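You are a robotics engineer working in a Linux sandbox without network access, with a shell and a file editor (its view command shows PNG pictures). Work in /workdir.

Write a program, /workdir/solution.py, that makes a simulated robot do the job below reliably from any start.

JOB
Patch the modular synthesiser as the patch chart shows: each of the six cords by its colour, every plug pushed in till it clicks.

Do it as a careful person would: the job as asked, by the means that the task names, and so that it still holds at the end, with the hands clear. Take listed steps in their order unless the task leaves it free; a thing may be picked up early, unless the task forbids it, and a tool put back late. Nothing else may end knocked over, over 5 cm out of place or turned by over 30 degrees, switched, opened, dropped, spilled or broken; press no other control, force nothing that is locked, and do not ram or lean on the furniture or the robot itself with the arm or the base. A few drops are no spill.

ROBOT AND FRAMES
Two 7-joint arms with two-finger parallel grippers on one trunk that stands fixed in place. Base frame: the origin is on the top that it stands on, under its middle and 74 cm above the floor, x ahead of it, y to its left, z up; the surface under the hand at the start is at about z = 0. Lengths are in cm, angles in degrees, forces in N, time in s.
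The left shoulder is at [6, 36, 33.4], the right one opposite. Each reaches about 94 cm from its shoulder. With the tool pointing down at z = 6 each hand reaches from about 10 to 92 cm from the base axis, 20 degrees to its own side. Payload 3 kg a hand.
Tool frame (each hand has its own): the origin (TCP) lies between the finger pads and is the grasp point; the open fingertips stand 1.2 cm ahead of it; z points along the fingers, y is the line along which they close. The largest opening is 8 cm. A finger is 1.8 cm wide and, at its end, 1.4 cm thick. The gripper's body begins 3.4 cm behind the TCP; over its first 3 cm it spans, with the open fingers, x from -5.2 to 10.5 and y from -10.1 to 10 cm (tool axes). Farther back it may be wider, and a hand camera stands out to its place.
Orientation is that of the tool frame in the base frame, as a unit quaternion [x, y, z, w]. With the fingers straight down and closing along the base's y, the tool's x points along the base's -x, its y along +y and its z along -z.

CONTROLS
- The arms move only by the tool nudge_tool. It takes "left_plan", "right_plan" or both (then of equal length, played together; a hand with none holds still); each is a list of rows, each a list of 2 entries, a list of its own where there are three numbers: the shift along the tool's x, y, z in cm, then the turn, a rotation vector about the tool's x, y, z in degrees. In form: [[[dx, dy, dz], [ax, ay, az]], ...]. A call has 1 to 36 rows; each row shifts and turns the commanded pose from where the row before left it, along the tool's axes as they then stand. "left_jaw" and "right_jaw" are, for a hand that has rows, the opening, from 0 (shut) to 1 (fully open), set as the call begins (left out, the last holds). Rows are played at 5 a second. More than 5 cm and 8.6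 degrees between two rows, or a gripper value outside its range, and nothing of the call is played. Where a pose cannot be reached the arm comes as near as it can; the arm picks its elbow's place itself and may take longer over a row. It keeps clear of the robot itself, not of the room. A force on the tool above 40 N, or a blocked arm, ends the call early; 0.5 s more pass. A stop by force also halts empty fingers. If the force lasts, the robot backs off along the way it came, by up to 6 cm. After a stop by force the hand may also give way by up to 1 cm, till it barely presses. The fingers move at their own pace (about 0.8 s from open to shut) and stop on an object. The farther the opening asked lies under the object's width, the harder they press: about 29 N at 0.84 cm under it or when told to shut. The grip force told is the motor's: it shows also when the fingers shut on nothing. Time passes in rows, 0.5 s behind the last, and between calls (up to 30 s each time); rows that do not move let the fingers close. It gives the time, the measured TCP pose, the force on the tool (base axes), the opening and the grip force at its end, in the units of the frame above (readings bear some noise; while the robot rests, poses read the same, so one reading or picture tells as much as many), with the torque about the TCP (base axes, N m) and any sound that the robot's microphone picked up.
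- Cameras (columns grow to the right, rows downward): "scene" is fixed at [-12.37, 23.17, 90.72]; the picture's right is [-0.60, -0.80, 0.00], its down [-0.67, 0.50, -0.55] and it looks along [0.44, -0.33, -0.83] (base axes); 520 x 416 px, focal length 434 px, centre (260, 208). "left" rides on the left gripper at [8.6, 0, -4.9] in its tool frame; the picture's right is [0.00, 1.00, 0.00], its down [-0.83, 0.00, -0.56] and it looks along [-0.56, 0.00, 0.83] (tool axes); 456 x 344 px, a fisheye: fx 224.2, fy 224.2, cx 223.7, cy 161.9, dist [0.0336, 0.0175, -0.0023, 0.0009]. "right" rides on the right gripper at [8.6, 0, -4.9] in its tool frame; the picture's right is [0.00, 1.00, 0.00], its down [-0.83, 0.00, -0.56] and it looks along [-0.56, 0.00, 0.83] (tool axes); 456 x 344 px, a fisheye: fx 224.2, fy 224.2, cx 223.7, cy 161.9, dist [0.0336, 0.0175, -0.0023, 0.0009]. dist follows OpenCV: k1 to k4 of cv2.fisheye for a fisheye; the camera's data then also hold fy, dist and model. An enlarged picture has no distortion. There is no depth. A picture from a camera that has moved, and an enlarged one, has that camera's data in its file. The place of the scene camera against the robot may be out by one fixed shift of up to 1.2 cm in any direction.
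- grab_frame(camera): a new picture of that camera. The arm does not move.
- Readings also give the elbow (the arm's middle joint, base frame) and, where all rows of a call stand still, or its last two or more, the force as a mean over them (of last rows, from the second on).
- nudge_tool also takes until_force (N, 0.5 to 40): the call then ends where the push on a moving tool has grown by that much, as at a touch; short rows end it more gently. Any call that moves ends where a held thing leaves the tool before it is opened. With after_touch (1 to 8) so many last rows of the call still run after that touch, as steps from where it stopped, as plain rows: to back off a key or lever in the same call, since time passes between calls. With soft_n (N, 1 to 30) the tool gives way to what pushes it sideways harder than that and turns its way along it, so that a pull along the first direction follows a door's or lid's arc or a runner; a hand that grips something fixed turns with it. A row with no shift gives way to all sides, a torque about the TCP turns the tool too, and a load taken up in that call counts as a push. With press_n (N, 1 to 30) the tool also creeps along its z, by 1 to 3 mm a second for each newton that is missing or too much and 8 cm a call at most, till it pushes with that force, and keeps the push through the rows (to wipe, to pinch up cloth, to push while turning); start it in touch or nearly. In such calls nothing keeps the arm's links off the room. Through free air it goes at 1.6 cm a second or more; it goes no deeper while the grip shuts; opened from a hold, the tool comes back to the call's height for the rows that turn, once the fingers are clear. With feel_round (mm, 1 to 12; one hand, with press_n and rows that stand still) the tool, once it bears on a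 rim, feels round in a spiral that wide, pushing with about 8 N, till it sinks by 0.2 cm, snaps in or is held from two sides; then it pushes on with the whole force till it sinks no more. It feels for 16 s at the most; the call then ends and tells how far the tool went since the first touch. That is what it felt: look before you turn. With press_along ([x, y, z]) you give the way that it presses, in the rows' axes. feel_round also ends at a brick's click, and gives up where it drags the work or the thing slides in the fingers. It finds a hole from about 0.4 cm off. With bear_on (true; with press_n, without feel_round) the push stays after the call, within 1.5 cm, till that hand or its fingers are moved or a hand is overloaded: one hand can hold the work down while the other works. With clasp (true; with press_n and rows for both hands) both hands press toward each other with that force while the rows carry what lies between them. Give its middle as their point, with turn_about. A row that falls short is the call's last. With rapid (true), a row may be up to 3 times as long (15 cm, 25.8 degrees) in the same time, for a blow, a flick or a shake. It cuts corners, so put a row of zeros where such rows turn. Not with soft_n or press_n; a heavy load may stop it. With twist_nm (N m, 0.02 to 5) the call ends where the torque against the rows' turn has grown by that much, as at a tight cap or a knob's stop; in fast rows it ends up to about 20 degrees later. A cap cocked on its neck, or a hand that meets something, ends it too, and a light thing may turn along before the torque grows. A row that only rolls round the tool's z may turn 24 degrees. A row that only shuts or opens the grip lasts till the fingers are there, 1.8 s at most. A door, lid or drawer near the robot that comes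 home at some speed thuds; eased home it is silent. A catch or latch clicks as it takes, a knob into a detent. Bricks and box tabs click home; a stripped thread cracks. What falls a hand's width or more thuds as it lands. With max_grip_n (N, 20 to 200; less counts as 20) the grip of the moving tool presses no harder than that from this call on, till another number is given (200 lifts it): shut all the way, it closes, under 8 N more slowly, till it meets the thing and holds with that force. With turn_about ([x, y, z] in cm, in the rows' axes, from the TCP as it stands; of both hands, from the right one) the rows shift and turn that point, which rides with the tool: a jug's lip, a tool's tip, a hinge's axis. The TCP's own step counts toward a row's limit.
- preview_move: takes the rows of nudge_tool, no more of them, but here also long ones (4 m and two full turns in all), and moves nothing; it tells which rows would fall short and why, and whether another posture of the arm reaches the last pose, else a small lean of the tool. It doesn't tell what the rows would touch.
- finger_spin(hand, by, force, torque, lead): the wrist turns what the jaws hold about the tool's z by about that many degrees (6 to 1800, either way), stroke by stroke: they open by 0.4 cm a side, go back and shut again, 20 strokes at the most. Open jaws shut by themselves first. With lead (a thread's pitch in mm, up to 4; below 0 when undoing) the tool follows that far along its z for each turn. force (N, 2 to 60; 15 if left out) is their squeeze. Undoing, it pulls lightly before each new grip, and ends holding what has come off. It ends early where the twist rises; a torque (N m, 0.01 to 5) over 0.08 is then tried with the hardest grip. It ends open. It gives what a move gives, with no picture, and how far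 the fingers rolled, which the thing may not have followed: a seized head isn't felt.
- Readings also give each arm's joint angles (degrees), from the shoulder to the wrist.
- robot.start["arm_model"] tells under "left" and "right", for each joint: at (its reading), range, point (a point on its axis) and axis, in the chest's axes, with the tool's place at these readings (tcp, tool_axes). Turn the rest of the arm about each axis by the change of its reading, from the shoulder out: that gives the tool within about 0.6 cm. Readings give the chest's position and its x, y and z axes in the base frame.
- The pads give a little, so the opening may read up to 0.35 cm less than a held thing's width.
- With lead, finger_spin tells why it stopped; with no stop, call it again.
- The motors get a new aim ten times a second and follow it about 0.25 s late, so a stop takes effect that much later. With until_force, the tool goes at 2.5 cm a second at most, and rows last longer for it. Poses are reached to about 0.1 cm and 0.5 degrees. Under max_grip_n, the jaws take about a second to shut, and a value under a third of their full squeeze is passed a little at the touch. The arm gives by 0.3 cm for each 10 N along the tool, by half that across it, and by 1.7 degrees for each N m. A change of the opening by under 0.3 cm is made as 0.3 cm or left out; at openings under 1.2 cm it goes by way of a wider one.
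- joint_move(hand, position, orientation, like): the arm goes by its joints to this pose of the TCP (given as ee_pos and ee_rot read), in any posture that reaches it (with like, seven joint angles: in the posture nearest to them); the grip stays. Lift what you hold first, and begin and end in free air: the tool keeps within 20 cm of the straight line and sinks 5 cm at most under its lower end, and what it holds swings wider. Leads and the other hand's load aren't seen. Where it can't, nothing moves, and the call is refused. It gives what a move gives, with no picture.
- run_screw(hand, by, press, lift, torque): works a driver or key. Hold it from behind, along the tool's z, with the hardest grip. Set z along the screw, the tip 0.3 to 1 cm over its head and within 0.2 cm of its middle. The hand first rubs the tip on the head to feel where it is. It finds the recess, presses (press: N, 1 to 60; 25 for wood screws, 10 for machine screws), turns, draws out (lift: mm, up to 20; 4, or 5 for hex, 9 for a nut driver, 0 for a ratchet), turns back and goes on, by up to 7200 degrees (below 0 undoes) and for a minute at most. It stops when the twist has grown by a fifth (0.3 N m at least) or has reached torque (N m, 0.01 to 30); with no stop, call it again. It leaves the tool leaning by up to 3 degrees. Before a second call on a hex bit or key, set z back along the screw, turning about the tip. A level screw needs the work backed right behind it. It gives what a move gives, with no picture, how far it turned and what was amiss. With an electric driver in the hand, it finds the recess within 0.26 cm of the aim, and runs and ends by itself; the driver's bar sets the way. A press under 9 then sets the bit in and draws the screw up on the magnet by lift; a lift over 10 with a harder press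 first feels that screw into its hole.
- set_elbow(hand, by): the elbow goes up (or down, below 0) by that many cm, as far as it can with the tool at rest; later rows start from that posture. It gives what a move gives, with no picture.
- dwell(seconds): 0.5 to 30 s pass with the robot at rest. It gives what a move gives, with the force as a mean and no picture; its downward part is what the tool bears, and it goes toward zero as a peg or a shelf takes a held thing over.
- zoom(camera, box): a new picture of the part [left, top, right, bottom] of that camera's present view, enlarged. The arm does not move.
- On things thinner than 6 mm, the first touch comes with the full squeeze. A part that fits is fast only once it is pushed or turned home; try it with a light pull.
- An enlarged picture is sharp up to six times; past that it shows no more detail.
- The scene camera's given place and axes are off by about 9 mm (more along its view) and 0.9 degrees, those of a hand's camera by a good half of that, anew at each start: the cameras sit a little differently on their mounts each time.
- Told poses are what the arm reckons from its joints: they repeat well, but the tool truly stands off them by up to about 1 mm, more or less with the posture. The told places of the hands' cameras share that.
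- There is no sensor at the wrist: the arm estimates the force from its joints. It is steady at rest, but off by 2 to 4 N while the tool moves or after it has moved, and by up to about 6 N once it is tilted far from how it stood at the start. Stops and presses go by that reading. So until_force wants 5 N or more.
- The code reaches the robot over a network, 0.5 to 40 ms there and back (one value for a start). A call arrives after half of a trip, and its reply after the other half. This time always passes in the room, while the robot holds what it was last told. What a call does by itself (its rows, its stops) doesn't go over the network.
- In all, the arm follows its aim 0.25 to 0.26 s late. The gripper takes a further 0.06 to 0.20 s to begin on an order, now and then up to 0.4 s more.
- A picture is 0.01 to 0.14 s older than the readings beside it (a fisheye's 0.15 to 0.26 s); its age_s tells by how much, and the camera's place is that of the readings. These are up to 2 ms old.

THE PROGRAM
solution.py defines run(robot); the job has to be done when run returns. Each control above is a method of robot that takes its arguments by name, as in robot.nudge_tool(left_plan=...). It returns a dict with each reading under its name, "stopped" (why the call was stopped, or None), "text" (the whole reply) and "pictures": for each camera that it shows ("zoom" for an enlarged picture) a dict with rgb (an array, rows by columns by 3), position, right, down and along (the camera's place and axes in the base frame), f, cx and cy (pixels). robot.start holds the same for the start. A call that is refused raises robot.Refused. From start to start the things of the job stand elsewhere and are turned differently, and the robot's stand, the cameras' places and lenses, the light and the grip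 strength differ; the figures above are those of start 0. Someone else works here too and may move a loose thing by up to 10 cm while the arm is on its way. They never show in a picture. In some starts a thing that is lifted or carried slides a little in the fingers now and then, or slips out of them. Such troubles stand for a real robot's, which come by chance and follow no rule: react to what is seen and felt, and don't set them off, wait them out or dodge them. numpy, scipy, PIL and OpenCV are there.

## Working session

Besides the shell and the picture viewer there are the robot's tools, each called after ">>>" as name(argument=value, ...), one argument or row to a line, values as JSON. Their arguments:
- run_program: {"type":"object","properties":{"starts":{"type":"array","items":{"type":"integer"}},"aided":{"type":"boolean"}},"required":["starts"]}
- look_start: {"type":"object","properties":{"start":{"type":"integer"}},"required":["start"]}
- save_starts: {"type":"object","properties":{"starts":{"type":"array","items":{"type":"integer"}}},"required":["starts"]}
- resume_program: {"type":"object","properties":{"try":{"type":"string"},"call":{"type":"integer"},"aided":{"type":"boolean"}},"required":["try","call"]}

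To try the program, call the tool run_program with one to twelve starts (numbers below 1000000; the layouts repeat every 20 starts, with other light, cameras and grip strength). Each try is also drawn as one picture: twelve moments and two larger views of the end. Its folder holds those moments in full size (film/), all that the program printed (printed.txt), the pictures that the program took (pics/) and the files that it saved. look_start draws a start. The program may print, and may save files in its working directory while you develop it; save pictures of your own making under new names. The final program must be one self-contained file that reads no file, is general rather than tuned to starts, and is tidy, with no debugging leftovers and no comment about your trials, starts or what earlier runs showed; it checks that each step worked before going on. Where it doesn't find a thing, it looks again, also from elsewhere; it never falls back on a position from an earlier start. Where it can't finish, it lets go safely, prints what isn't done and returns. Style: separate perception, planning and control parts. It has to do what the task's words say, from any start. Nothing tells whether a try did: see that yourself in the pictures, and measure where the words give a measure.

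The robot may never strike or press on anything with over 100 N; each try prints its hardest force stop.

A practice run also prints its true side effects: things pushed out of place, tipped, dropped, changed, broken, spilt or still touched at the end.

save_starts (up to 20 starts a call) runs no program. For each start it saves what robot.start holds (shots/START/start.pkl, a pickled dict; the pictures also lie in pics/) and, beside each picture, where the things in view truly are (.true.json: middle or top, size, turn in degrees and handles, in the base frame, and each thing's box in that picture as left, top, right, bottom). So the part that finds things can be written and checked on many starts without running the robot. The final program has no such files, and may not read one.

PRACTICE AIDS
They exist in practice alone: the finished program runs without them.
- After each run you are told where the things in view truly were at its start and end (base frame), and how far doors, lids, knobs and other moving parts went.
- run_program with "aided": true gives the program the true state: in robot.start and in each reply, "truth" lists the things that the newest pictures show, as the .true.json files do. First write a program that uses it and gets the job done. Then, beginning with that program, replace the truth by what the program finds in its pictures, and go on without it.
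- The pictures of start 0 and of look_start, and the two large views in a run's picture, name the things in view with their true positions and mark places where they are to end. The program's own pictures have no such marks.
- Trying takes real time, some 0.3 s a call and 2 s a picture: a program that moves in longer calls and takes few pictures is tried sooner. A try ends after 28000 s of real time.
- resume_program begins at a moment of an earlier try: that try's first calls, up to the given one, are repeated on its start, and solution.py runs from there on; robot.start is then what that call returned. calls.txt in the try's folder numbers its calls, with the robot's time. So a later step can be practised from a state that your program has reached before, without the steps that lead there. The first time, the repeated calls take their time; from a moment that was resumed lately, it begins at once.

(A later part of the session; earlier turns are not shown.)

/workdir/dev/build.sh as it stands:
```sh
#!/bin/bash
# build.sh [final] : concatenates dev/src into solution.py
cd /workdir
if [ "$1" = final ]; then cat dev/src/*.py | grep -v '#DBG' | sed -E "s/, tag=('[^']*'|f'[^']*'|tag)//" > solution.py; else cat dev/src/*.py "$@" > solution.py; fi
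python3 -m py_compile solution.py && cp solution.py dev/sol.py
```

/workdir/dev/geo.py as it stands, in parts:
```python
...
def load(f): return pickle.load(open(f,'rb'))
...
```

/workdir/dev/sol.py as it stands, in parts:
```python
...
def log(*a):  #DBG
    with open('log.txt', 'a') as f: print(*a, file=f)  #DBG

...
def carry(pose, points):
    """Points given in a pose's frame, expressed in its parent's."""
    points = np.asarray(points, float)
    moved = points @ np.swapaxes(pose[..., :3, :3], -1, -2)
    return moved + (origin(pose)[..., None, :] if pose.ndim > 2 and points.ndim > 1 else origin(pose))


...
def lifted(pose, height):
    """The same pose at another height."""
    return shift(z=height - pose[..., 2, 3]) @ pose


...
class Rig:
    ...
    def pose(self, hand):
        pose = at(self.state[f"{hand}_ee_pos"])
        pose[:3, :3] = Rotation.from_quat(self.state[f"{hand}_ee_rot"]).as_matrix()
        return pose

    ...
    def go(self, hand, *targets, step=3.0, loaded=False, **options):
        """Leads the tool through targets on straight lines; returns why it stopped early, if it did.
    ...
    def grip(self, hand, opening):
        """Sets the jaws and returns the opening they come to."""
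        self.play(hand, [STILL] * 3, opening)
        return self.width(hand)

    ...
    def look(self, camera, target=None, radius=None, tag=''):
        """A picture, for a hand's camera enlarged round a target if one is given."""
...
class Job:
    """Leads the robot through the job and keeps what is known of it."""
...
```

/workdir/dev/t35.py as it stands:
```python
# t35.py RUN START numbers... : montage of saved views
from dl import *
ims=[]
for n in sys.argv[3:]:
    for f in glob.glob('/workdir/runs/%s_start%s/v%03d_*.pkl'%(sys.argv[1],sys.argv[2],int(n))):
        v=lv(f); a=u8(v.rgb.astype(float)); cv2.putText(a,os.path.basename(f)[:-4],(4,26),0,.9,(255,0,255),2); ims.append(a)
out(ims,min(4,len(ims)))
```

```bash
cd /workdir; sed -n '60,470p' runs/027_start127/log.txt | grep -v "^   t=\|^   plug\|shot\|peck\|push\|measured\|held\|offered\|  aim" | cut -c1-260
```

```text
patch {'red': ['KEYS PITCH', 'OSCILLATOR PITCH'], 'yellow': ['KEYS GATE', 'ENVELOPE GATE'], 'blue': ['OSCILLATOR TRIANGLE', 'FILTER INPUT'], 'green': ['WOBBLE SINE', 'FILTER SWEEP'], 'orange': ['FILTER OUT', 'AMPLIFIER INPUT'], 'purple': ['ENVELOPE OUT', 'AMPL
  known {'red': ([([20.0, 20.2], -112), ([15.4, 20.1], -112)], 30, 313, 56), 'yellow': ([([32.5, 22.2], -120), ([28.9, 24.0], -120)], 31, 417, 91), 'blue': ([([47.8, 15.7], -105), ([43.8, 16.3], -105)], 26, 339, 83), 'green': ([([19.4, -31.5], 120), ([23.0, -2
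   plan right pick inf crowd 0.0 lean 0.0 limit 4.0
   plan left pick inf crowd 0.0 lean 0.0 limit 4.0
   restage left cord0 32 [ 26.25 -36.18] [-0.1   0.18 -0.98] costs 2.3 2.9 7.7 [40.93 26.13] [53.56  4.21] 6.0
RESTAGE green 54.5
  known {'red': ([([20.0, 20.2], -112), ([15.4, 20.1], -112)], 28, 324, 56), 'yellow': ([([29.7, 23.4], -120), ([33.3, 21.6], -120)], 28, 424, 101), 'blue': ([([44.6, 15.4], -105), ([48.4, 14.4], -105)], 29, 319, 77), 'green': ([([38.4, 24.3], 98)], 4, 136, 43
   plan right pick 3.4 crowd 0.5 lean 0.0 limit 5.5
     try FILTER SWEEP landing 1.5 [ 50.7  -30.99] insertion 0.0 handover 2.0 [ 42.65 -16.15  22.41] [-0.11 -0.96 -0.26]
   plan left pick 1.8 crowd 0.5 lean 0.0 limit 5.5
PLAN green 6.8 right FILTER SWEEP 129.2 (array([ 50.7 , -30.99,   0.6 ]), np.float64(-40.0))
   rough [  0.26  -0.08   0.16   1.93 -10.26]
   fit [ -0.07  -0.16   0.08   3.85 -18.82   0.     0.     0.  ] good 0.63 134 sd [0.04 0.02 0.02 0.47 1.3 ]
  pick green right [38.38 24.13  0.53] pitch -18.8 rise 0.0 share 0.63 vs planned [ 0.03 -0.14 -0.07] 
   tail view 0.7 [ 49.67 -30.12   0.6 ] [43.22 -2.68 45.15]
  tail green planned [ 50.7  -30.99   0.6 ] -40.0 (array([[ 49.69, -26.79,   0.6 ]]), array([-53.])) 
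   will do? 1.2 0.1 reach 20.7
   rough [ 0.1  -0.02  0.1  -0.55 -4.64]
   fit [ 0.03 -0.01  0.05  0.41 -3.14  0.03  0.15 -0.2 ] good 0.77 111 sd [0.02 0.02 0.02 0.35 0.4 ]
   rough [ 0.12 -0.02  0.17 -0.04  0.76]
   fit [ 0.11 -0.04  0.19 -0.26 -0.13 -0.    0.01 -0.14] good 0.83 118 sd [0.01 0.01 0.01 0.21 0.39]
   holes [0.001, -0.004, 0.004] {'WOBBLE SINE': 0.01, 'FILTER SWEEP': 0.01, 'FILTER INPUT': 0.03, 'AMPLIFIER INPUT': 0.02}
   rough [-0.24 -0.01  0.1  -0.13 -0.66]
   fit [-0.09 -0.02 -0.06  0.13 -5.23  0.    0.    0.  ] good 0.77 30 sd [0.1  0.02 0.16 0.38 2.11]
  GAUGE left False 5.0 [(0.16, 0.63), (0.25, 0.63), (-0.32, 1.06)]
  RESULT green FILTER SWEEP left True 246.6
  known {'red': ([([20.0, 20.2], -112), ([15.4, 20.1], -112)], 28, 324, 56), 'yellow': ([([29.7, 23.4], -120), ([33.3, 21.6], -120)], 28, 424, 101), 'blue': ([([44.6, 15.4], -105), ([48.4, 14.4], -105)], 29, 319, 77), 'green': ([([47.5, -25.7], -105)], 6, 178,
   plan right pick inf crowd 0.0 lean 0.0 limit 4.0
   plan left pick inf crowd 0.0 lean 0.0 limit 4.0
   restage right barrel55 35 [ 47.54 -25.7 ] [ 0.  0. -1.] costs 2.3 1.3 6.6 [ 41.08 -26.48] [ 46.49 -33.21] 6.0
RESTAGE green 261.2
   rough [-0.22  0.04 -0.03 -0.61  1.23]
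   fit [-0.26  0.12 -0.04 -4.49 -2.9   0.    0.    0.  ] good 0.55 136 sd [0.02 0.02 0.01 0.85 1.17]
   rough [-0.32  0.17  0.06 -0.83 -5.4 ]
   fit [-0.32 -0.04  0.12  6.87  0.1   0.    0.    0.  ] good 0.49 136 sd [0.04 0.03 0.02 1.39 1.88]
  pick green right [ 46.88 -25.56   0.34] pitch -2.9 rise -0.0 share 0.55 vs planned [-0.66  0.14 -0.26] 
  known {'red': ([([20.0, 20.2], -112), ([15.4, 20.1], -112)], 28, 324, 56), 'yellow': ([([29.7, 23.4], -120), ([33.3, 21.6], -120)], 28, 424, 101), 'blue': ([([44.6, 15.4], -105), ([48.4, 14.4], -105)], 29, 319, 77), 'green': ([([46.8, -31.4], 38)], 1, 158, 4
   plan right pick inf crowd 0.0 lean 0.0 limit 5.5
   plan left pick inf crowd 0.0 lean 0.0 limit 5.5
   restage left barrel30 35 [ 46.76 -31.39] [-0. -0. -1.] costs 1.4 1.3 3.6 [ 46.31 -15.13] [ 50.75 -14.99] 7.5
RESTAGE green 316.9
   rough [-0.14 -0.07 -0.32 -0.67 -3.07]
   fit [-0.14 -0.13 -0.32 -2.63 -6.22  0.    0.    0.  ] good 0.55 132 sd [0.02 0.02 0.01 0.56 0.99]
   rough [-0.26  0.01  0.17  5.1  -0.17]
   fit [-0.14 -0.13  0.05  6.38  0.86  0.    0.    0.  ] good 0.57 130 sd [0.02 0.01 0.02 0.5  0.75]
  pick green left [ 46.73 -31.39   0.46] pitch -6.2 rise -0.0 share 0.55 vs planned [-0.03 -0.01 -0.14] 
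  known {'red': ([([20.0, 20.2], -112), ([15.4, 20.1], -112)], 28, 324, 56), 'yellow': ([([29.7, 23.4], -120), ([33.3, 21.6], -120)], 28, 424, 101), 'blue': ([([44.6, 15.4], -105), ([48.4, 14.4], -105)], 29, 319, 77), 'green': ([([49.1, -14.1], 82)], 4, 157, 4
   plan right pick inf crowd 0.0 lean 0.0 limit 7.0
   plan left pick inf crowd 0.0 lean 0.0 limit 7.0
   restage right barrel55 35 [ 49.12 -14.05] [ 0.  0. -1.] costs 2.4 1.4 0.8 [ 44.26 -22.87] [ 51.73 -27.44] 9.0
RESTAGE green 369.1
  searched 0.6 []
MISHAP The green cord it does not lie where it did 381.8
  known {'red': ([([20.0, 20.2], -112), ([15.4, 20.1], -112)], 28, 324, 56), 'yellow': ([([29.7, 23.4], -120), ([33.3, 21.6], -120)], 28, 424, 101), 'blue': ([([44.6, 15.4], -105), ([48.4, 14.4], -105)], 29, 319, 77), 'green': ([([46.4, -14.3], 120), ([43.5, -
   plan right pick inf crowd 0.0 lean 0.0 limit 8.5
   plan left pick inf crowd 0.0 lean 0.0 limit 8.5
   restage left barrel30 35 [ 46.45 -14.28] [-0.18  0.1  -0.98] costs 2.1 1.5 3.9 [ 44.77 -21.96] [ 51.92 -25.63] 10.5
RESTAGE green 396.2
   rough [ 0.06 -0.18 -0.59  0.53 -1.41]
   fit [ 0.09 -0.05 -0.65  0.08 -2.03  0.    0.    0.  ] good 0.36 134 sd [0.02 0.02 0.01 1.14 1.3 ]
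   rough [-0.27 -0.22  0.36  0.87 -1.54]
   fit [-0.27 -0.09  0.35 -5.03  2.48  0.    0.    0.  ] good 0.41 130 sd [0.02 0.02 0.02 0.67 0.67]
MISHAP The green cord it does not look like a plug from close by 411.6
  known {'red': ([([20.0, 20.2], -112), ([15.4, 20.1], -112)], 28, 324, 56), 'yellow': ([([29.7, 23.4], -120), ([33.3, 21.6], -120)], 28, 424, 101), 'blue': ([([44.6, 15.4], -105), ([48.4, 14.4], -105)], 29, 319, 77), 'green': ([([46.2, -14.5], 82), ([43.8, -1
   plan right pick inf crowd 2.6 lean 0.0 limit 10.0
   plan left pick inf crowd 2.6 lean 0.0 limit 10.0
   restage right barrel55 35 [ 46.22 -14.54] [-0.44 -0.23 -0.87] costs 8.1 4.9 1.4 [ 43.85 -23.5 ] [ 48.64 -26.81] 12.0
RESTAGE green 427.2
   rough [  0.2    0.04  -0.16  -4.88 -10.01]
   fit [ -0.09   0.07  -0.05  -4.84 -15.15   0.     0.     0.  ] good 0.54 134 sd [0.03 0.01 0.01 0.35 0.95]
   rough [ 0.06  0.04 -0.17 -4.74 -1.77]
   fit [-0.19  0.04 -0.02 -2.62 -9.28  0.    0.    0.  ] good 0.63 132 sd [0.02 0.01 0.01 0.24 0.6 ]
  pick green right [ 46.26 -14.6    0.41] pitch -21.3 rise 0.66 share 0.63 vs planned [ 0.03 -0.06 -0.19] 
  known {'red': ([([20.0, 20.2], -112), ([15.4, 20.1], -112)], 28, 324, 56), 'yellow': ([([29.7, 23.4], -120), ([33.3, 21.6], -120)], 28, 424, 101), 'blue': ([([44.6, 15.4], -105), ([48.4, 14.4], -105)], 29, 319, 77), 'green': ([([50.7, -28.1], -22)], 2, 145, 
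UNPLUG green FILTER SWEEP
   holes [0.001, 0.006, -0.009] {'WOBBLE SINE': 0.05, 'WOBBLE RAMP': 1.28, 'FILTER OUT': 0.12, 'FILTER INPUT': 0.06}
   hoist 0.5 [ 42.39 -15.56  43.  ]
  known {'red': ([([16.3, 19.5], -112), ([19.9, 17.9], -112)], 32, 402, 96), 'yellow': ([([29.7, 23.4], -120), ([33.1, 21.4], -120)], 31, 427, 94), 'blue': ([([44.6, 15.7], -105), ([48.4, 14.4], -105)], 26, 258, 49), 'green': ([([49.7, 17.8], -45), ([43.9, 28.
   plan right pick 10.9 crowd 10.0 lean 0.0 limit 4.0
   plan left pick 12.4 crowd 10.0 lean 0.0 limit 4.0
   restage right barrel0 35 [43.93 28.55] [ 0.15  0.15 -0.98] costs 0.3 0.9 3.9 [50.98  4.61] [39.9  23.62] 6.0
RESTAGE green 545.2
  searched 0.6 []
MISHAP The green cord it does not lie where it did 555.0
real 859.1281397342682
MISHAP Looking for the cord no camera can get there 568.0
  known {'red': ([([16.3, 19.5], -112), ([19.9, 17.9], -112)], 32, 402, 96), 'yellow': ([([29.7, 23.4], -120), ([33.1, 21.4], -120)], 31, 427, 94), 'blue': ([([44.6, 15.7], -105), ([48.4, 14.4], -105)], 26, 258, 49), 'green': ([], 0, 0, 0), 'orange': ([], 0, 0
  known {'red': ([([16.3, 19.5], -112), ([19.9, 17.9], -112)], 32, 402, 96), 'yellow': ([([29.7, 23.4], -120), ([33.1, 21.4], -120)], 31, 427, 94), 'blue': ([([44.6, 15.7], -105), ([48.4, 14.4], -105)], 26, 258, 49), 'green': ([], 0, 0, 0), 'orange': ([([44.9,
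   plan right pick inf crowd 0.0 lean 0.0 limit 4.0
   restage left barrel55 35 [ 44.9  -11.81] [-0.59  0.31 -0.74] costs 5.5 1.7 7.0 [44.14  5.09] [40.89 26.85] 6.0
RESTAGE orange 574.5
   rough [-0.06  0.   -0.57  0.88  1.19]
   fit [ 0.21  0.05 -0.54 -0.11  8.24  0.    0.    0.  ] good 0.48 134 sd [0.06 0.01 0.01 0.35 1.51]
   rough [-0.09  0.06  0.01  1.34  0.95]
   fit [ 0.21  0.12  0.05 -0.07  8.02  0.    0.    0.  ] good 0.47 134 sd [0.06 0.01 0.01 0.36 1.53]
  pick orange left [ 44.98 -11.88   0.81] pitch 8.2 rise 0.0 share 0.48 vs planned [ 0.08 -0.07  0.21] 
  known {'red': ([([20.7, 18.3], -105), ([16.3, 19.5], -112)], 36, 335, 55), 'yellow': ([([29.6, 23.3], -120), ([33.2, 21.7], -120)], 27, 383, 82), 'blue': ([([44.5, 15.5], -105), ([48.3, 14.5], -105)], 30, 324, 81), 'green': ([([41.3, 20.9], 30), ([40.7, 27.1
  known {'red': ([([19.9, 17.9], -112), ([16.3, 19.5], -112)], 29, 391, 95), 'yellow': ([([29.6, 23.4], -120), ([33.2, 21.4], -120)], 25, 367, 75), 'blue': ([([48.5, 14.7], -105), ([44.5, 15.5], -105)], 28, 310, 77), 'green': ([([41.4, 21.1], 30), ([40.5, 27.3
  known {'red': ([([19.9, 17.9], -112), ([16.3, 19.5], -112)], 29, 391, 95), 'yellow': ([([29.6, 23.4], -120), ([33.2, 21.4], -120)], 25, 367, 75), 'blue': ([([48.6, 14.8], -105), ([44.6, 15.6], -105)], 27, 305, 73), 'green': ([([41.2, 21.3], 38), ([40.5, 27.3
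   plan right pick inf crowd 0.0 lean 0.0 limit 5.5
   restage left cord0 31 [51.05 -2.1 ] [-0.22 -0.16 -0.96] costs 2.4 0.4 13.2 [49.83 17.57] [44.74 41.93] 7.5
   restage right cord0 31 [51.05 -2.1 ] [-0.22 -0.16 -0.96] costs 2.4 0.7 7.7 [ 47.25 -38.03] [ 44.28 -13.32] 7.5
RESTAGE orange 648.2
```

View /workdir/runs/027_start127/film.png

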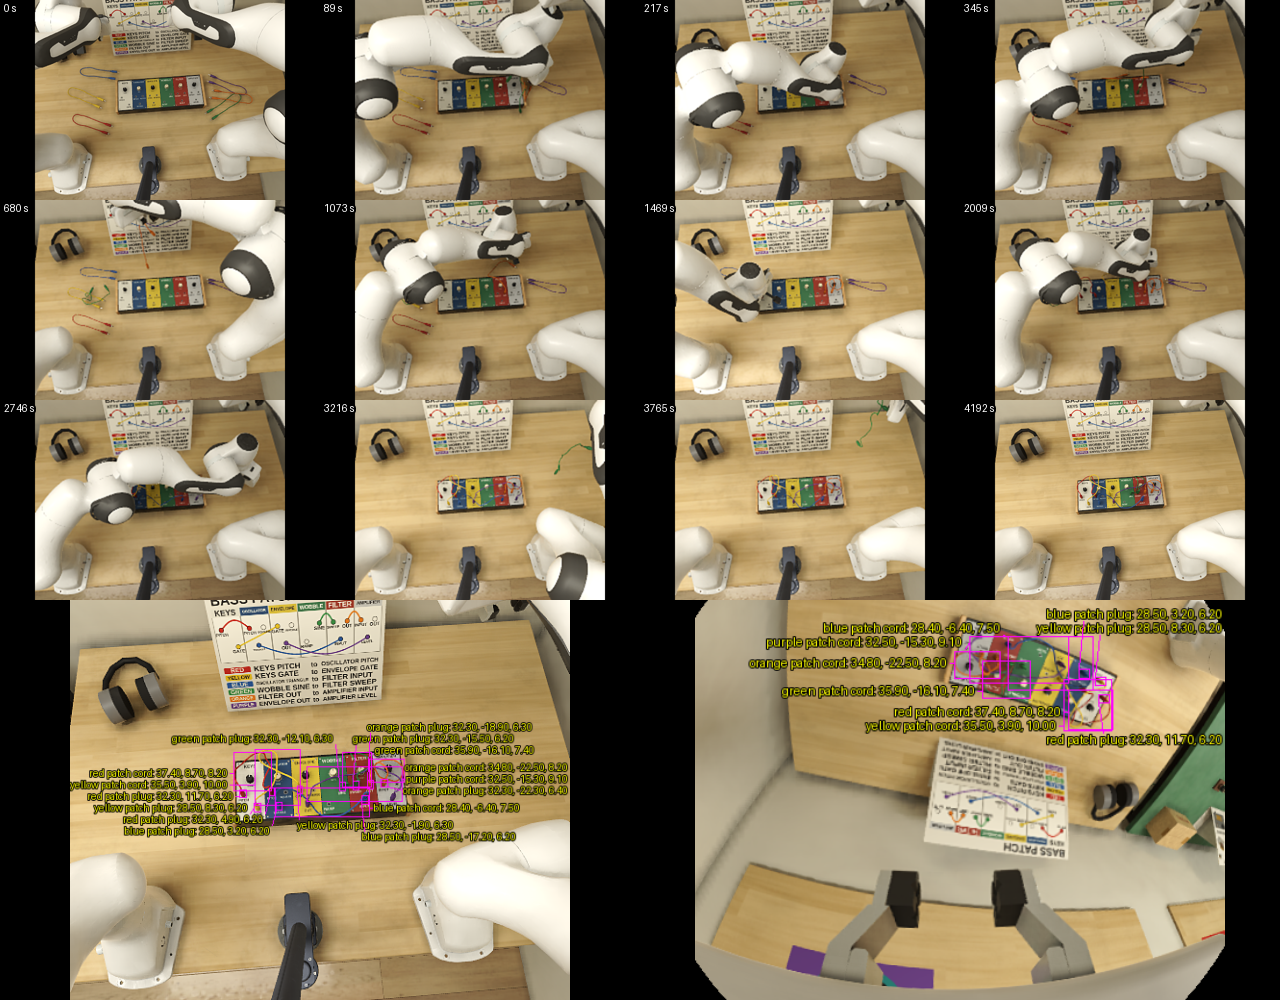

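```bash
cd /workdir; for f in runs/02[67]_start*/log.txt; do grep -B3 -H "thud" $f | grep "t=" | cut -c6-150 | sed 's/\/log.txt//' ; done | head -70
cat > dev/x2.py <<'E'


def run(robot):
    if "arm_model" not in robot.start: robot.start["arm_model"] = pickle.load(open('/workdir/shots/6/start.pkl', 'rb'))["arm_model"]
    job = Job(robot); rig = job.rig
    def pic(tag):
        rig.look("left", tag=tag); rig.look("left", carry(rig.pose("left"), (0, 0, 0)), 3.5, tag=tag)
    pic('before')
    p = rig.pose("left"); log(p)
    rig.go("left", lifted(p, 3.0), step=0.6, until_force=12); pic('down')
    rig.grip("left", 2.5); pic('open')
    rig.go("left", lifted(p, 5.0), step=1.0); pic('up2')
    rig.go("left", lifted(p, 9.0), step=1.0); pic('up6')
E
dev/build.sh dev/x2.py
```

```text
026_start107-   t=74.2 nudge_tool left p [ 26.24 -36.11   1.26] F [2.4 1.8 3.9] w 0.2 q [  56   66   28   68  -33   53 -152]  
026_start107-   t=89.2 nudge_tool left p [ 32.72 -21.61  29.74] F [ 2.8 -0.2  1.5] w 0.2 q [  28   22   43  101  -16   64 -165]  
026_start107-   t=96.4 nudge_tool left p [ 36.59 -12.66  42.79] F [-0.3 -0.3 -2.5] w 0.2 q [  16    3   43  102   -2   76 -181]  
026_start107:   t=102.2 joint_move left p [38.83 46.41 43.03] F [ 1.4  0.2 -0.3] w 0.2 q [-17 -39   0 140   0  79  32]  ['heard: thud']
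027_start122-   t=1380.6 nudge_tool left p [47.35 38.88 43.07] F [-0.5 -0.2 -2.1] w 0.36 q [ -16  -27   10  131    4   76 -100]  ['stops 
027_start122-   t=1383.5 joint_move left p [26.98 64.16 43.42] F [ 1.2 -1.4 -0.7] w 0.36 q [-54 -38   1 139   0  79 -13]  ['stops so far:
027_start122-   t=1384.7 joint_move left p [20.66 68.16 42.99] F [ 0.5 -2.4 -1. ] w 0.36 q [-64 -38  -1 139  -1  78   6]  ['stops so far:
027_start122:   t=1395.2 nudge_tool left p [40.08 52.43  7.09] F [-0.5 -0.2 -0.4] w 0.36 q [-45   9  16 159 -12  12  54]  ['heard: thud',
027_start126:   t=2334.4 joint_move left p [32.44 43.08 62.6 ] F [ 4.2 -1.1  0.1] w 2.54 q [-15 -45   0 115   0 105   0]  ['heard: thud, 
027_start127-   t=75.2 nudge_tool left p [ 25.94 -35.52   1.43] F [ 0.4 -0.5  0.8] w 0.23 q [  61   74   26   50  -23   72 -160]  
027_start127-   t=89.5 nudge_tool left p [ 32.38 -21.29  29.72] F [-0.9 -0.5 -3.2] w 0.23 q [  39   27   32   89  -12   80 -168]  
027_start127-   t=96.6 nudge_tool left p [ 35.82 -11.74  42.82] F [-0.4  0.7 -1.6] w 0.23 q [  29   10   33   92   -5   92 -179]  
027_start127:   t=102.4 joint_move left p [40.88 26.11 43.01] F [0.9 0.  0.2] w 0.23 q [  2 -37  11 138   6  78  36]  ['heard: thud']
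027_start127-   t=608.4 nudge_tool left p [ 39.98 -11.5   33.51] F [ 2.2  1.3 -2.6] w 0.99 q [ 36  36  18  68   8 116  28]  
027_start127-   t=612.8 nudge_tool left p [ 36.93 -10.97  42.76] F [-0.5  1.2 -1.5] w 0.99 q [ 37  31  20  62  11 125  33]  
027_start127-   t=615.7 joint_move left p [44.17  5.12 43.03] F [ 0.8 -0.9 -1.2] w 0.99 q [ 19 -26  11 139  51  49  99]  
027_start127:   t=626.0 nudge_tool left p [40.91 26.93  5.75] F [ 1.6 -2.1  0.3] w 0.23 q [ 11  13  -7 155  89  43  18]  ['heard: thud']
027_start127-   t=4007.4 joint_move left p [22.09  1.93 32.19] F [ 1.6  2.4 -0.8] w 2.54 q [ 57 -16   3 135  10  83  23]  ['stops so far:
027_start127:   t=4009.8 joint_move left p [17.73 -7.23 32.74] F [ 1.2  3.2 -0.1] w 2.54 q [ 68  -9   2 128  14  75  34]  ['heard: thud',
```

>>> resume_program(
  try="027_start126",
  call=62,
)

```text
start 126: the program ran to its end; ended at 123 s after 21 calls; force stops 0; side effects: pc green cord is still touched; picture: runs/029_start126/film.png
truly, at the start (base frame, cm): red patch cord middle [23.0, 30.1, 0.2]; red patch plug middle [22.2, 19.2, 0.6], turned -173.0 degrees; red patch plug middle [26.1, 19.6, 0.6], turned -174.0 degrees; yellow patch cord middle [34.2, 30.5, 0.2]; yellow patch plug middle [30.5, 20.4, 0.6], turned -15.0 degrees; yellow patch plug middle [34.2, 19.3, 0.6], turned 172.0 degrees; blue patch cord middle [38.8, 33.1, 0.4]; blue patch plug middle [43.1, 22.9, 0.6], turned 28.0 degrees; blue patch plug middle [46.0, 25.1, 0.6], turned 32.0 degrees; green patch cord middle [22.5, -36.0, 0.2]; green patch plug middle [19.9, -25.3, 0.6], turned 3.0 degrees; green patch plug middle [23.9, -25.1, 0.6], turned -176.0 degrees; orange patch cord middle [31.1, -45.6, 0.2]; orange patch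 plug middle [28.0, -35.1, 0.6], turned 6.0 degrees; orange patch plug middle [32.0, -34.6, 0.6], turned 6.0 degrees; purple patch cord middle [44.3, -49.2, 0.2]
truly, at the end (base frame, cm): red patch cord middle [23.0, 30.1, 0.2]; red patch plug middle [22.2, 19.2, 0.6], turned -173.0 degrees; red patch plug middle [26.1, 19.6, 0.6], turned -174.0 degrees; yellow patch cord middle [34.2, 30.5, 0.2]; yellow patch plug middle [30.5, 20.4, 0.6], turned 173.0 degrees; yellow patch plug middle [34.2, 19.3, 0.6], turned 171.0 degrees; blue patch cord middle [38.8, 33.1, 0.4]; blue patch plug middle [43.1, 22.9, 0.6], turned 28.0 degrees; blue patch plug middle [46.0, 25.1, 0.6], turned 32.0 degrees; green patch cord middle [36.8, 17.9, 4.8]; green patch plug middle [49.4, 18.8, 0.6], turned -92.0 degrees; green patch plug middle [43.1, 12.5, 4.1], turned -134.0 degrees; orange patch cord middle [31.1, -45.6, 0.2]; orange patch plug middle [28.0, -35.1, 0.6], turned 6.0 degrees; orange patch plug middle [32.0, -34.6, 0.6], turned -174.0 degrees; purple patch cord middle [44.3, -49.2, 0.2]
```

```bash
cd /workdir/dev; python3 t35.py 029 126 1 3 5 7 2 4 6 8 9 10; cat ../runs/029_start126/log.txt | grep -v shot | cut -c1-150
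```

```text
[[-0.23  0.97 -0.   31.97]
 [ 0.97  0.23 -0.   17.33]
 [-0.   -0.   -1.    6.9 ]
 [ 0.    0.    0.    1.  ]]
   t=114.3 nudge_tool left p [31.93 17.24  2.95] F [ 1.4 -1.2  1. ] w 0.18 q [ 47  14  -2 165  38   1 -69]  
   t=116.7 nudge_tool left p [31.94 17.24  2.97] F [ 1.3 -1.3  1. ] w 2.48 q [ 47  14  -2 165  38   1 -69]  
   t=119.0 nudge_tool left p [31.99 17.41  5.02] F [ 0.9  0.7 -1.4] w 2.48 q [ 58   9 -14 167  29   5 -62]  
   t=121.5 nudge_tool left p [31.94 17.3   9.06] F [ 0.4  0.3 -0.6] w 2.48 q [ 66  -3 -33 170  -8  13 -35]  
```

View /workdir/tmp/a.png

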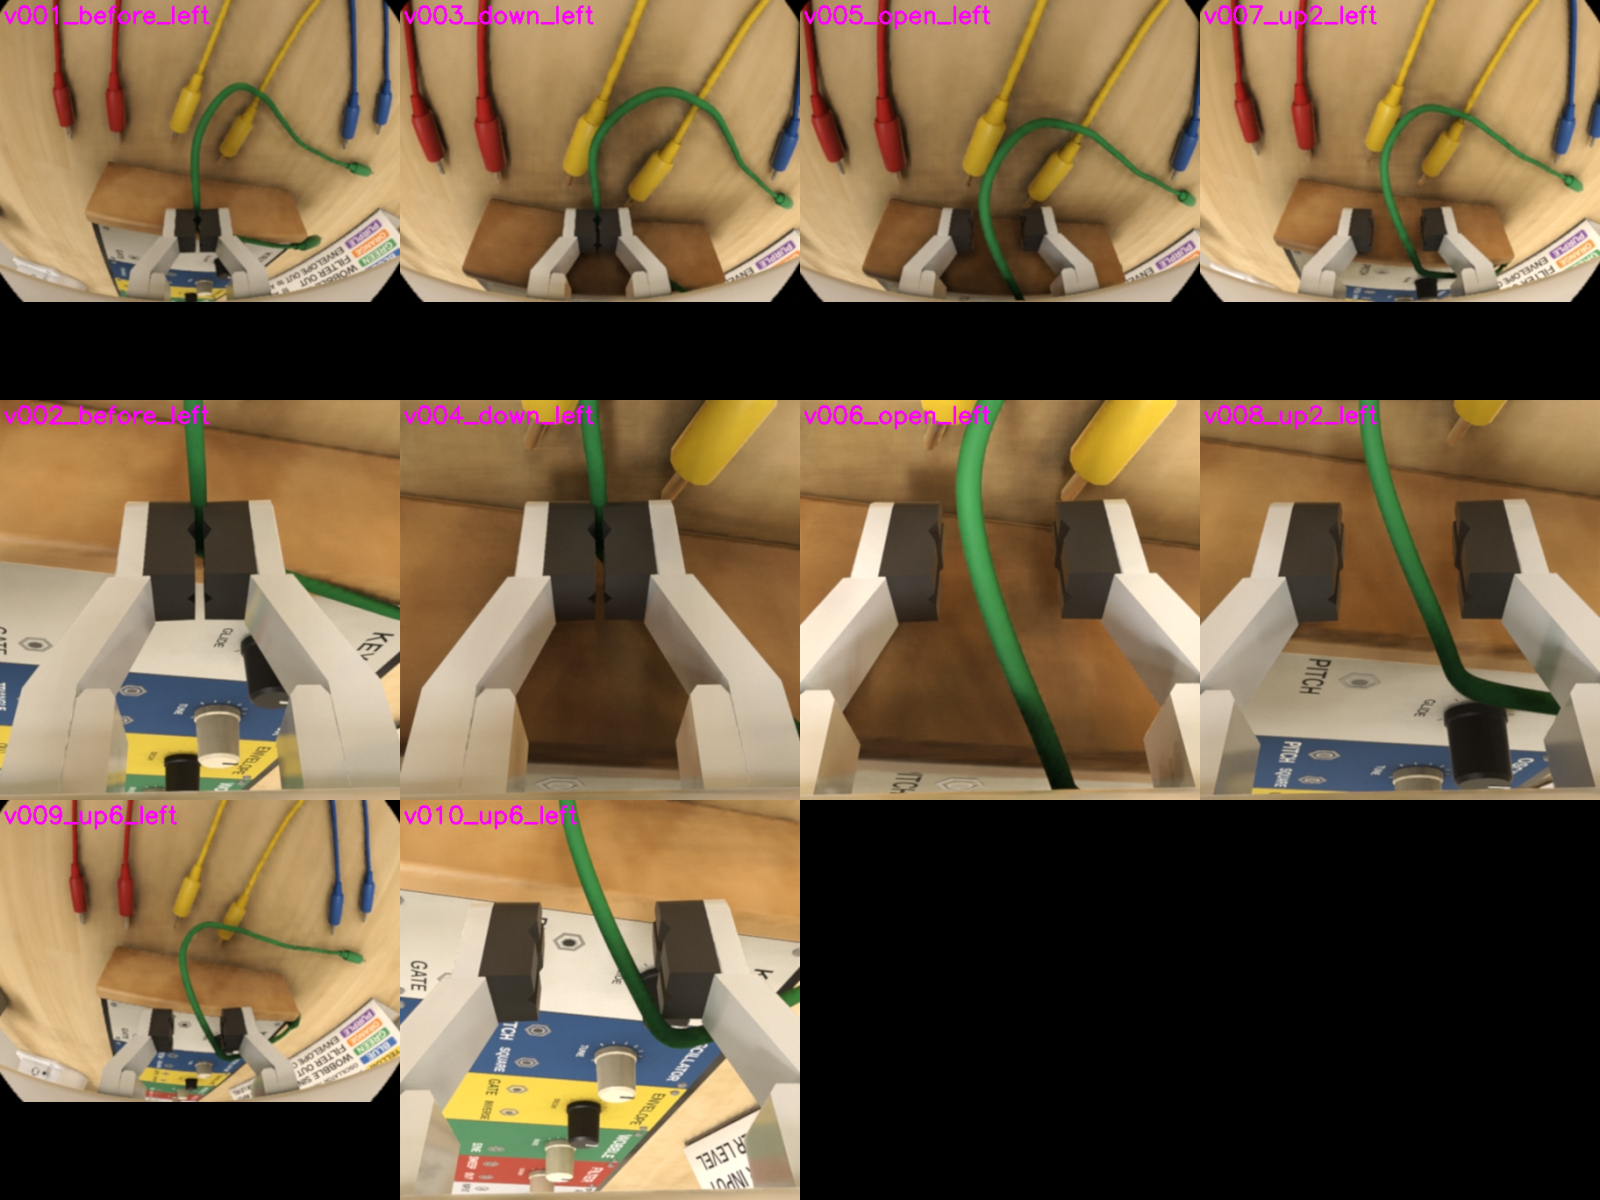

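```bash
cd /workdir; sed -n 1,130p dev/src/20_see.py; grep -n "^def \|^class " dev/src/20_see.py | tail -25
```

```text
# ======================================================================================
# Perception
# ======================================================================================


def told_pose(picture):
    return frame(np.asarray(picture["position"], float), picture["along"], np.asarray(picture["right"], float))


class View:
    """A picture with its camera model."""

    def __init__(self, picture, pose=None, cast=0.0):
        self.picture, self.rgb, self.cast = picture, np.asarray(picture["rgb"]), cast
        self.pose = told_pose(picture) if pose is None else pose
        self.eye = origin(self.pose)
        self.focal = np.array([picture["f"], picture.get("fy", picture["f"])])
        self.centre = np.array([picture["cx"], picture["cy"]]) - 0.5
        self.distortion = picture["dist"] if picture.get("model") == "fisheye" else None

    def placed(self, pose):
        """The same picture with the camera taken to stand elsewhere."""
        return View(self.picture, pose, self.cast)

    def project(self, points):
        local = (points - self.eye) @ self.pose[:3, :3]
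        if self.distortion is None:
            return self.centre + self.focal * local[..., :2] / np.maximum(local[..., 2:], 1e-3)
        angle = np.arctan2(length(local[..., :2]), local[..., 2])[..., None]
        bent = angle * np.polyval(np.r_[self.distortion[::-1], 1], angle ** 2)
        return self.centre + self.focal * bent * unit(local[..., :2])

    def sample(self, image, points):
        """An image's values where points show in it; NaN outside."""
        return sample_pixels(image, self.project(points))


def sample_pixels(image, pixels):
    flat = np.clip(pixels.reshape(-1, 2), -10, 5000).astype(np.float32)
    padded = np.pad(flat, ((0, 1024 - len(flat) % 1024), (0, 0))).reshape(-1, 1024, 2)
    values = cv2.remap(np.asarray(image, np.float32), padded, None, cv2.INTER_LINEAR, borderValue=(np.nan,) * 4)
    return values.reshape((-1,) + image.shape[2:])[:len(flat)].reshape(pixels.shape[:-1] + image.shape[2:])


def plane(pose, xs, ys):
    """A raster of points in the xy plane of a pose."""
    x, y = np.meshgrid(xs, ys, indexing="ij")
    return carry(pose, np.stack([x, y, np.zeros_like(x)], -1))


def chroma(rgb):
    """Two colour coordinates that don't change with brightness; a colour cast only shifts them."""
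    red, green, blue = np.moveaxis(np.log(np.asarray(rgb, np.float32) + 12), -1, 0)
    return np.stack([(red - green) / 2 ** 0.5, (red + green - 2 * blue) / 6 ** 0.5], -1)


def likeness(views, points, colours):
    """For each row of points, the best correlation of a view's colours there with the given ones."""
    wanted = chroma(colours) - chroma(colours).mean(0)
    scores = []
    for view, image in views:
        seen = view.sample(image, points)
        known = np.isfinite(seen)
        seen = np.nan_to_num(seen)
        seen = (seen - seen.sum(-2, keepdims=True) / np.maximum(known.sum(-2, keepdims=True), 1)) * known
        spread = np.sqrt(((seen ** 2).sum((-1, -2)) + 0.01 * len(wanted)) * (wanted ** 2).sum())
        scores.append((seen * wanted).sum((-1, -2)) / spread)
    return np.max(scores, 0)


def find_pattern(views, points, colours, stand, xs, ys):
    """Where a flat colour pattern stands on the table, and how well it fits; `stand` lifts and tilts it."""
    images = [(view, chroma(cv2.GaussianBlur(view.rgb, (0, 0), 0.8))) for view in views]
    places = np.stack(grid(xs, ys, np.arange(-32, 33, 4.0)), 1)
    for size in (1.0, 0.4, 0.15, 0):
        poses = shift(places[:, 0], places[:, 1]) @ turn("z", places[:, 2]) @ stand
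        scores = np.concatenate([likeness(images, carry(part, points), colours)
                                 for part in np.array_split(poses, len(poses) // 4000 + 1)])
        places = places[scores.argmax()] + size * np.stack(grid(*[np.linspace(-1.5, 1.5, 7)] * 3), 1) * [1, 1, 2]
    return poses[scores.argmax()], scores.max()


def find_panel(views):
    """The panel's rough pose from the colours of its modules."""
    module, side, x = grid(np.arange(6), (-2.6, 2.6), (-6.9, -3.0, 3.0, 6.9))
    points = np.stack([x, MODULE_MIDDLES[module] + side, 0 * x], 1)
    colours = np.array(MODULE_COLOURS)[module]
    rim_x, rim_module = grid((-11.5, 11.5), np.arange(1, 5))
    rim = np.stack([rim_x, MODULE_MIDDLES[rim_module], np.full(len(rim_x), -PANEL_HEIGHT)], 1)
    pose, score = find_pattern(views, np.r_[points, rim], np.r_[colours, [(200, 170, 120)] * len(rim)],
                               shift(z=PANEL_HEIGHT), np.arange(15, 55, 1.5), np.arange(-45, 45, 1.5))
    log('panel', origin(pose), heading(pose[:3, 0]), score)  #DBG
    return pose if score > 0.75 else None


def chart_patches():
    """Points on the chart's module headers, its legend and the bare paper, with their colours."""
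    points, colours = [], []
    for middle, colour in zip(MODULE_MIDDLES[1:5], MODULE_COLOURS[1:5]):
        points += [(CHART_HEADER + up, middle + side, 0) for side in (-2.9, 0, 2.9) for up in (-0.6, 0.6)]
        colours += [colour] * 6
    for row, colour in enumerate(CORD_COLOURS.values()):
        points += [(LEGEND_TOP - row * LEGEND_STEP + up, LEGEND_SIDE + side, 0) for side in (-2.8, 2.8) for up in (-0.4, 0.4)]
        colours += [colour] * 4
    bare = [(x, y, 0) for x in (2, 7, 12, 28) for y in (-18, -9, 0, 10)]
    return np.array(points + bare, float), np.array(colours + [(220, 220, 220)] * len(bare))


def find_chart(views):
    """The chart's rough pose."""
    pose, score = find_pattern(views, *chart_patches(), turn("y", -CHART_SLOPE),
                               np.arange(36, 72, 1.0), np.arange(-50, 50, 1.5))
    log('chart', origin(pose), heading(pose[:3, 0]), score)  #DBG
    return pose if score > 0.6 else None


def disc(radius, cell):
    """A smoothing kernel in the shape of a disc."""
    span = np.arange(-int(radius / cell) - 1, int(radius / cell) + 2) * cell
    kernel = np.clip((radius - np.hypot(*np.meshgrid(span, span))) / cell + 0.5, 0, 1)
    return (kernel / kernel.sum()).astype(np.float32)


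def peak(image):
    """The place of an image's highest value, finer than a pixel; None if it lies on the border."""
    row, column = np.unravel_index(np.argmax(image), image.shape)
    if not (0 < row < image.shape[0] - 1 and 0 < column < image.shape[1] - 1):
        return None
148:def align_jacks(view, panel):
159:def find_holes(view, panel, guesses, reach):
175:def hole_misses(view, panel, pixels):
182:def refine_panel(view, panel, jack, taken):
198:def calibrate(views, panel):
221:def refine_chart(view, chart):
237:def read_chart(view, chart):
258:def colour_cast(view, points):
265:def stretch_distance(points, ends):
272:def tint(view, colour):
281:def plug_template():
294:def find_plugs(view, image, points):
314:def find_cord(view, image, points):
328:def find_marks(view, image, points, width):
340:def look_for_cord(view, colour, points):
349:def cord_under_fingers(view, tool, opening):
356:def inspect_jack(view, panel, jack, colour):
366:def plug_outline(plug, eye):
386:def behind_fingers(points, eye, opening):
392:def visible_outline(view, plug, opening):
398:def search_plug(views, colour, near):
417:def match_outline(views, images, plug, spread, opening):
433:def trace_outline(view, image, plug, reach, opening):
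456:def fit_plug(views, colour, plug, spread, opening=None, foreign=()):
492:def fit_lying_plug(views, colour, near):
```

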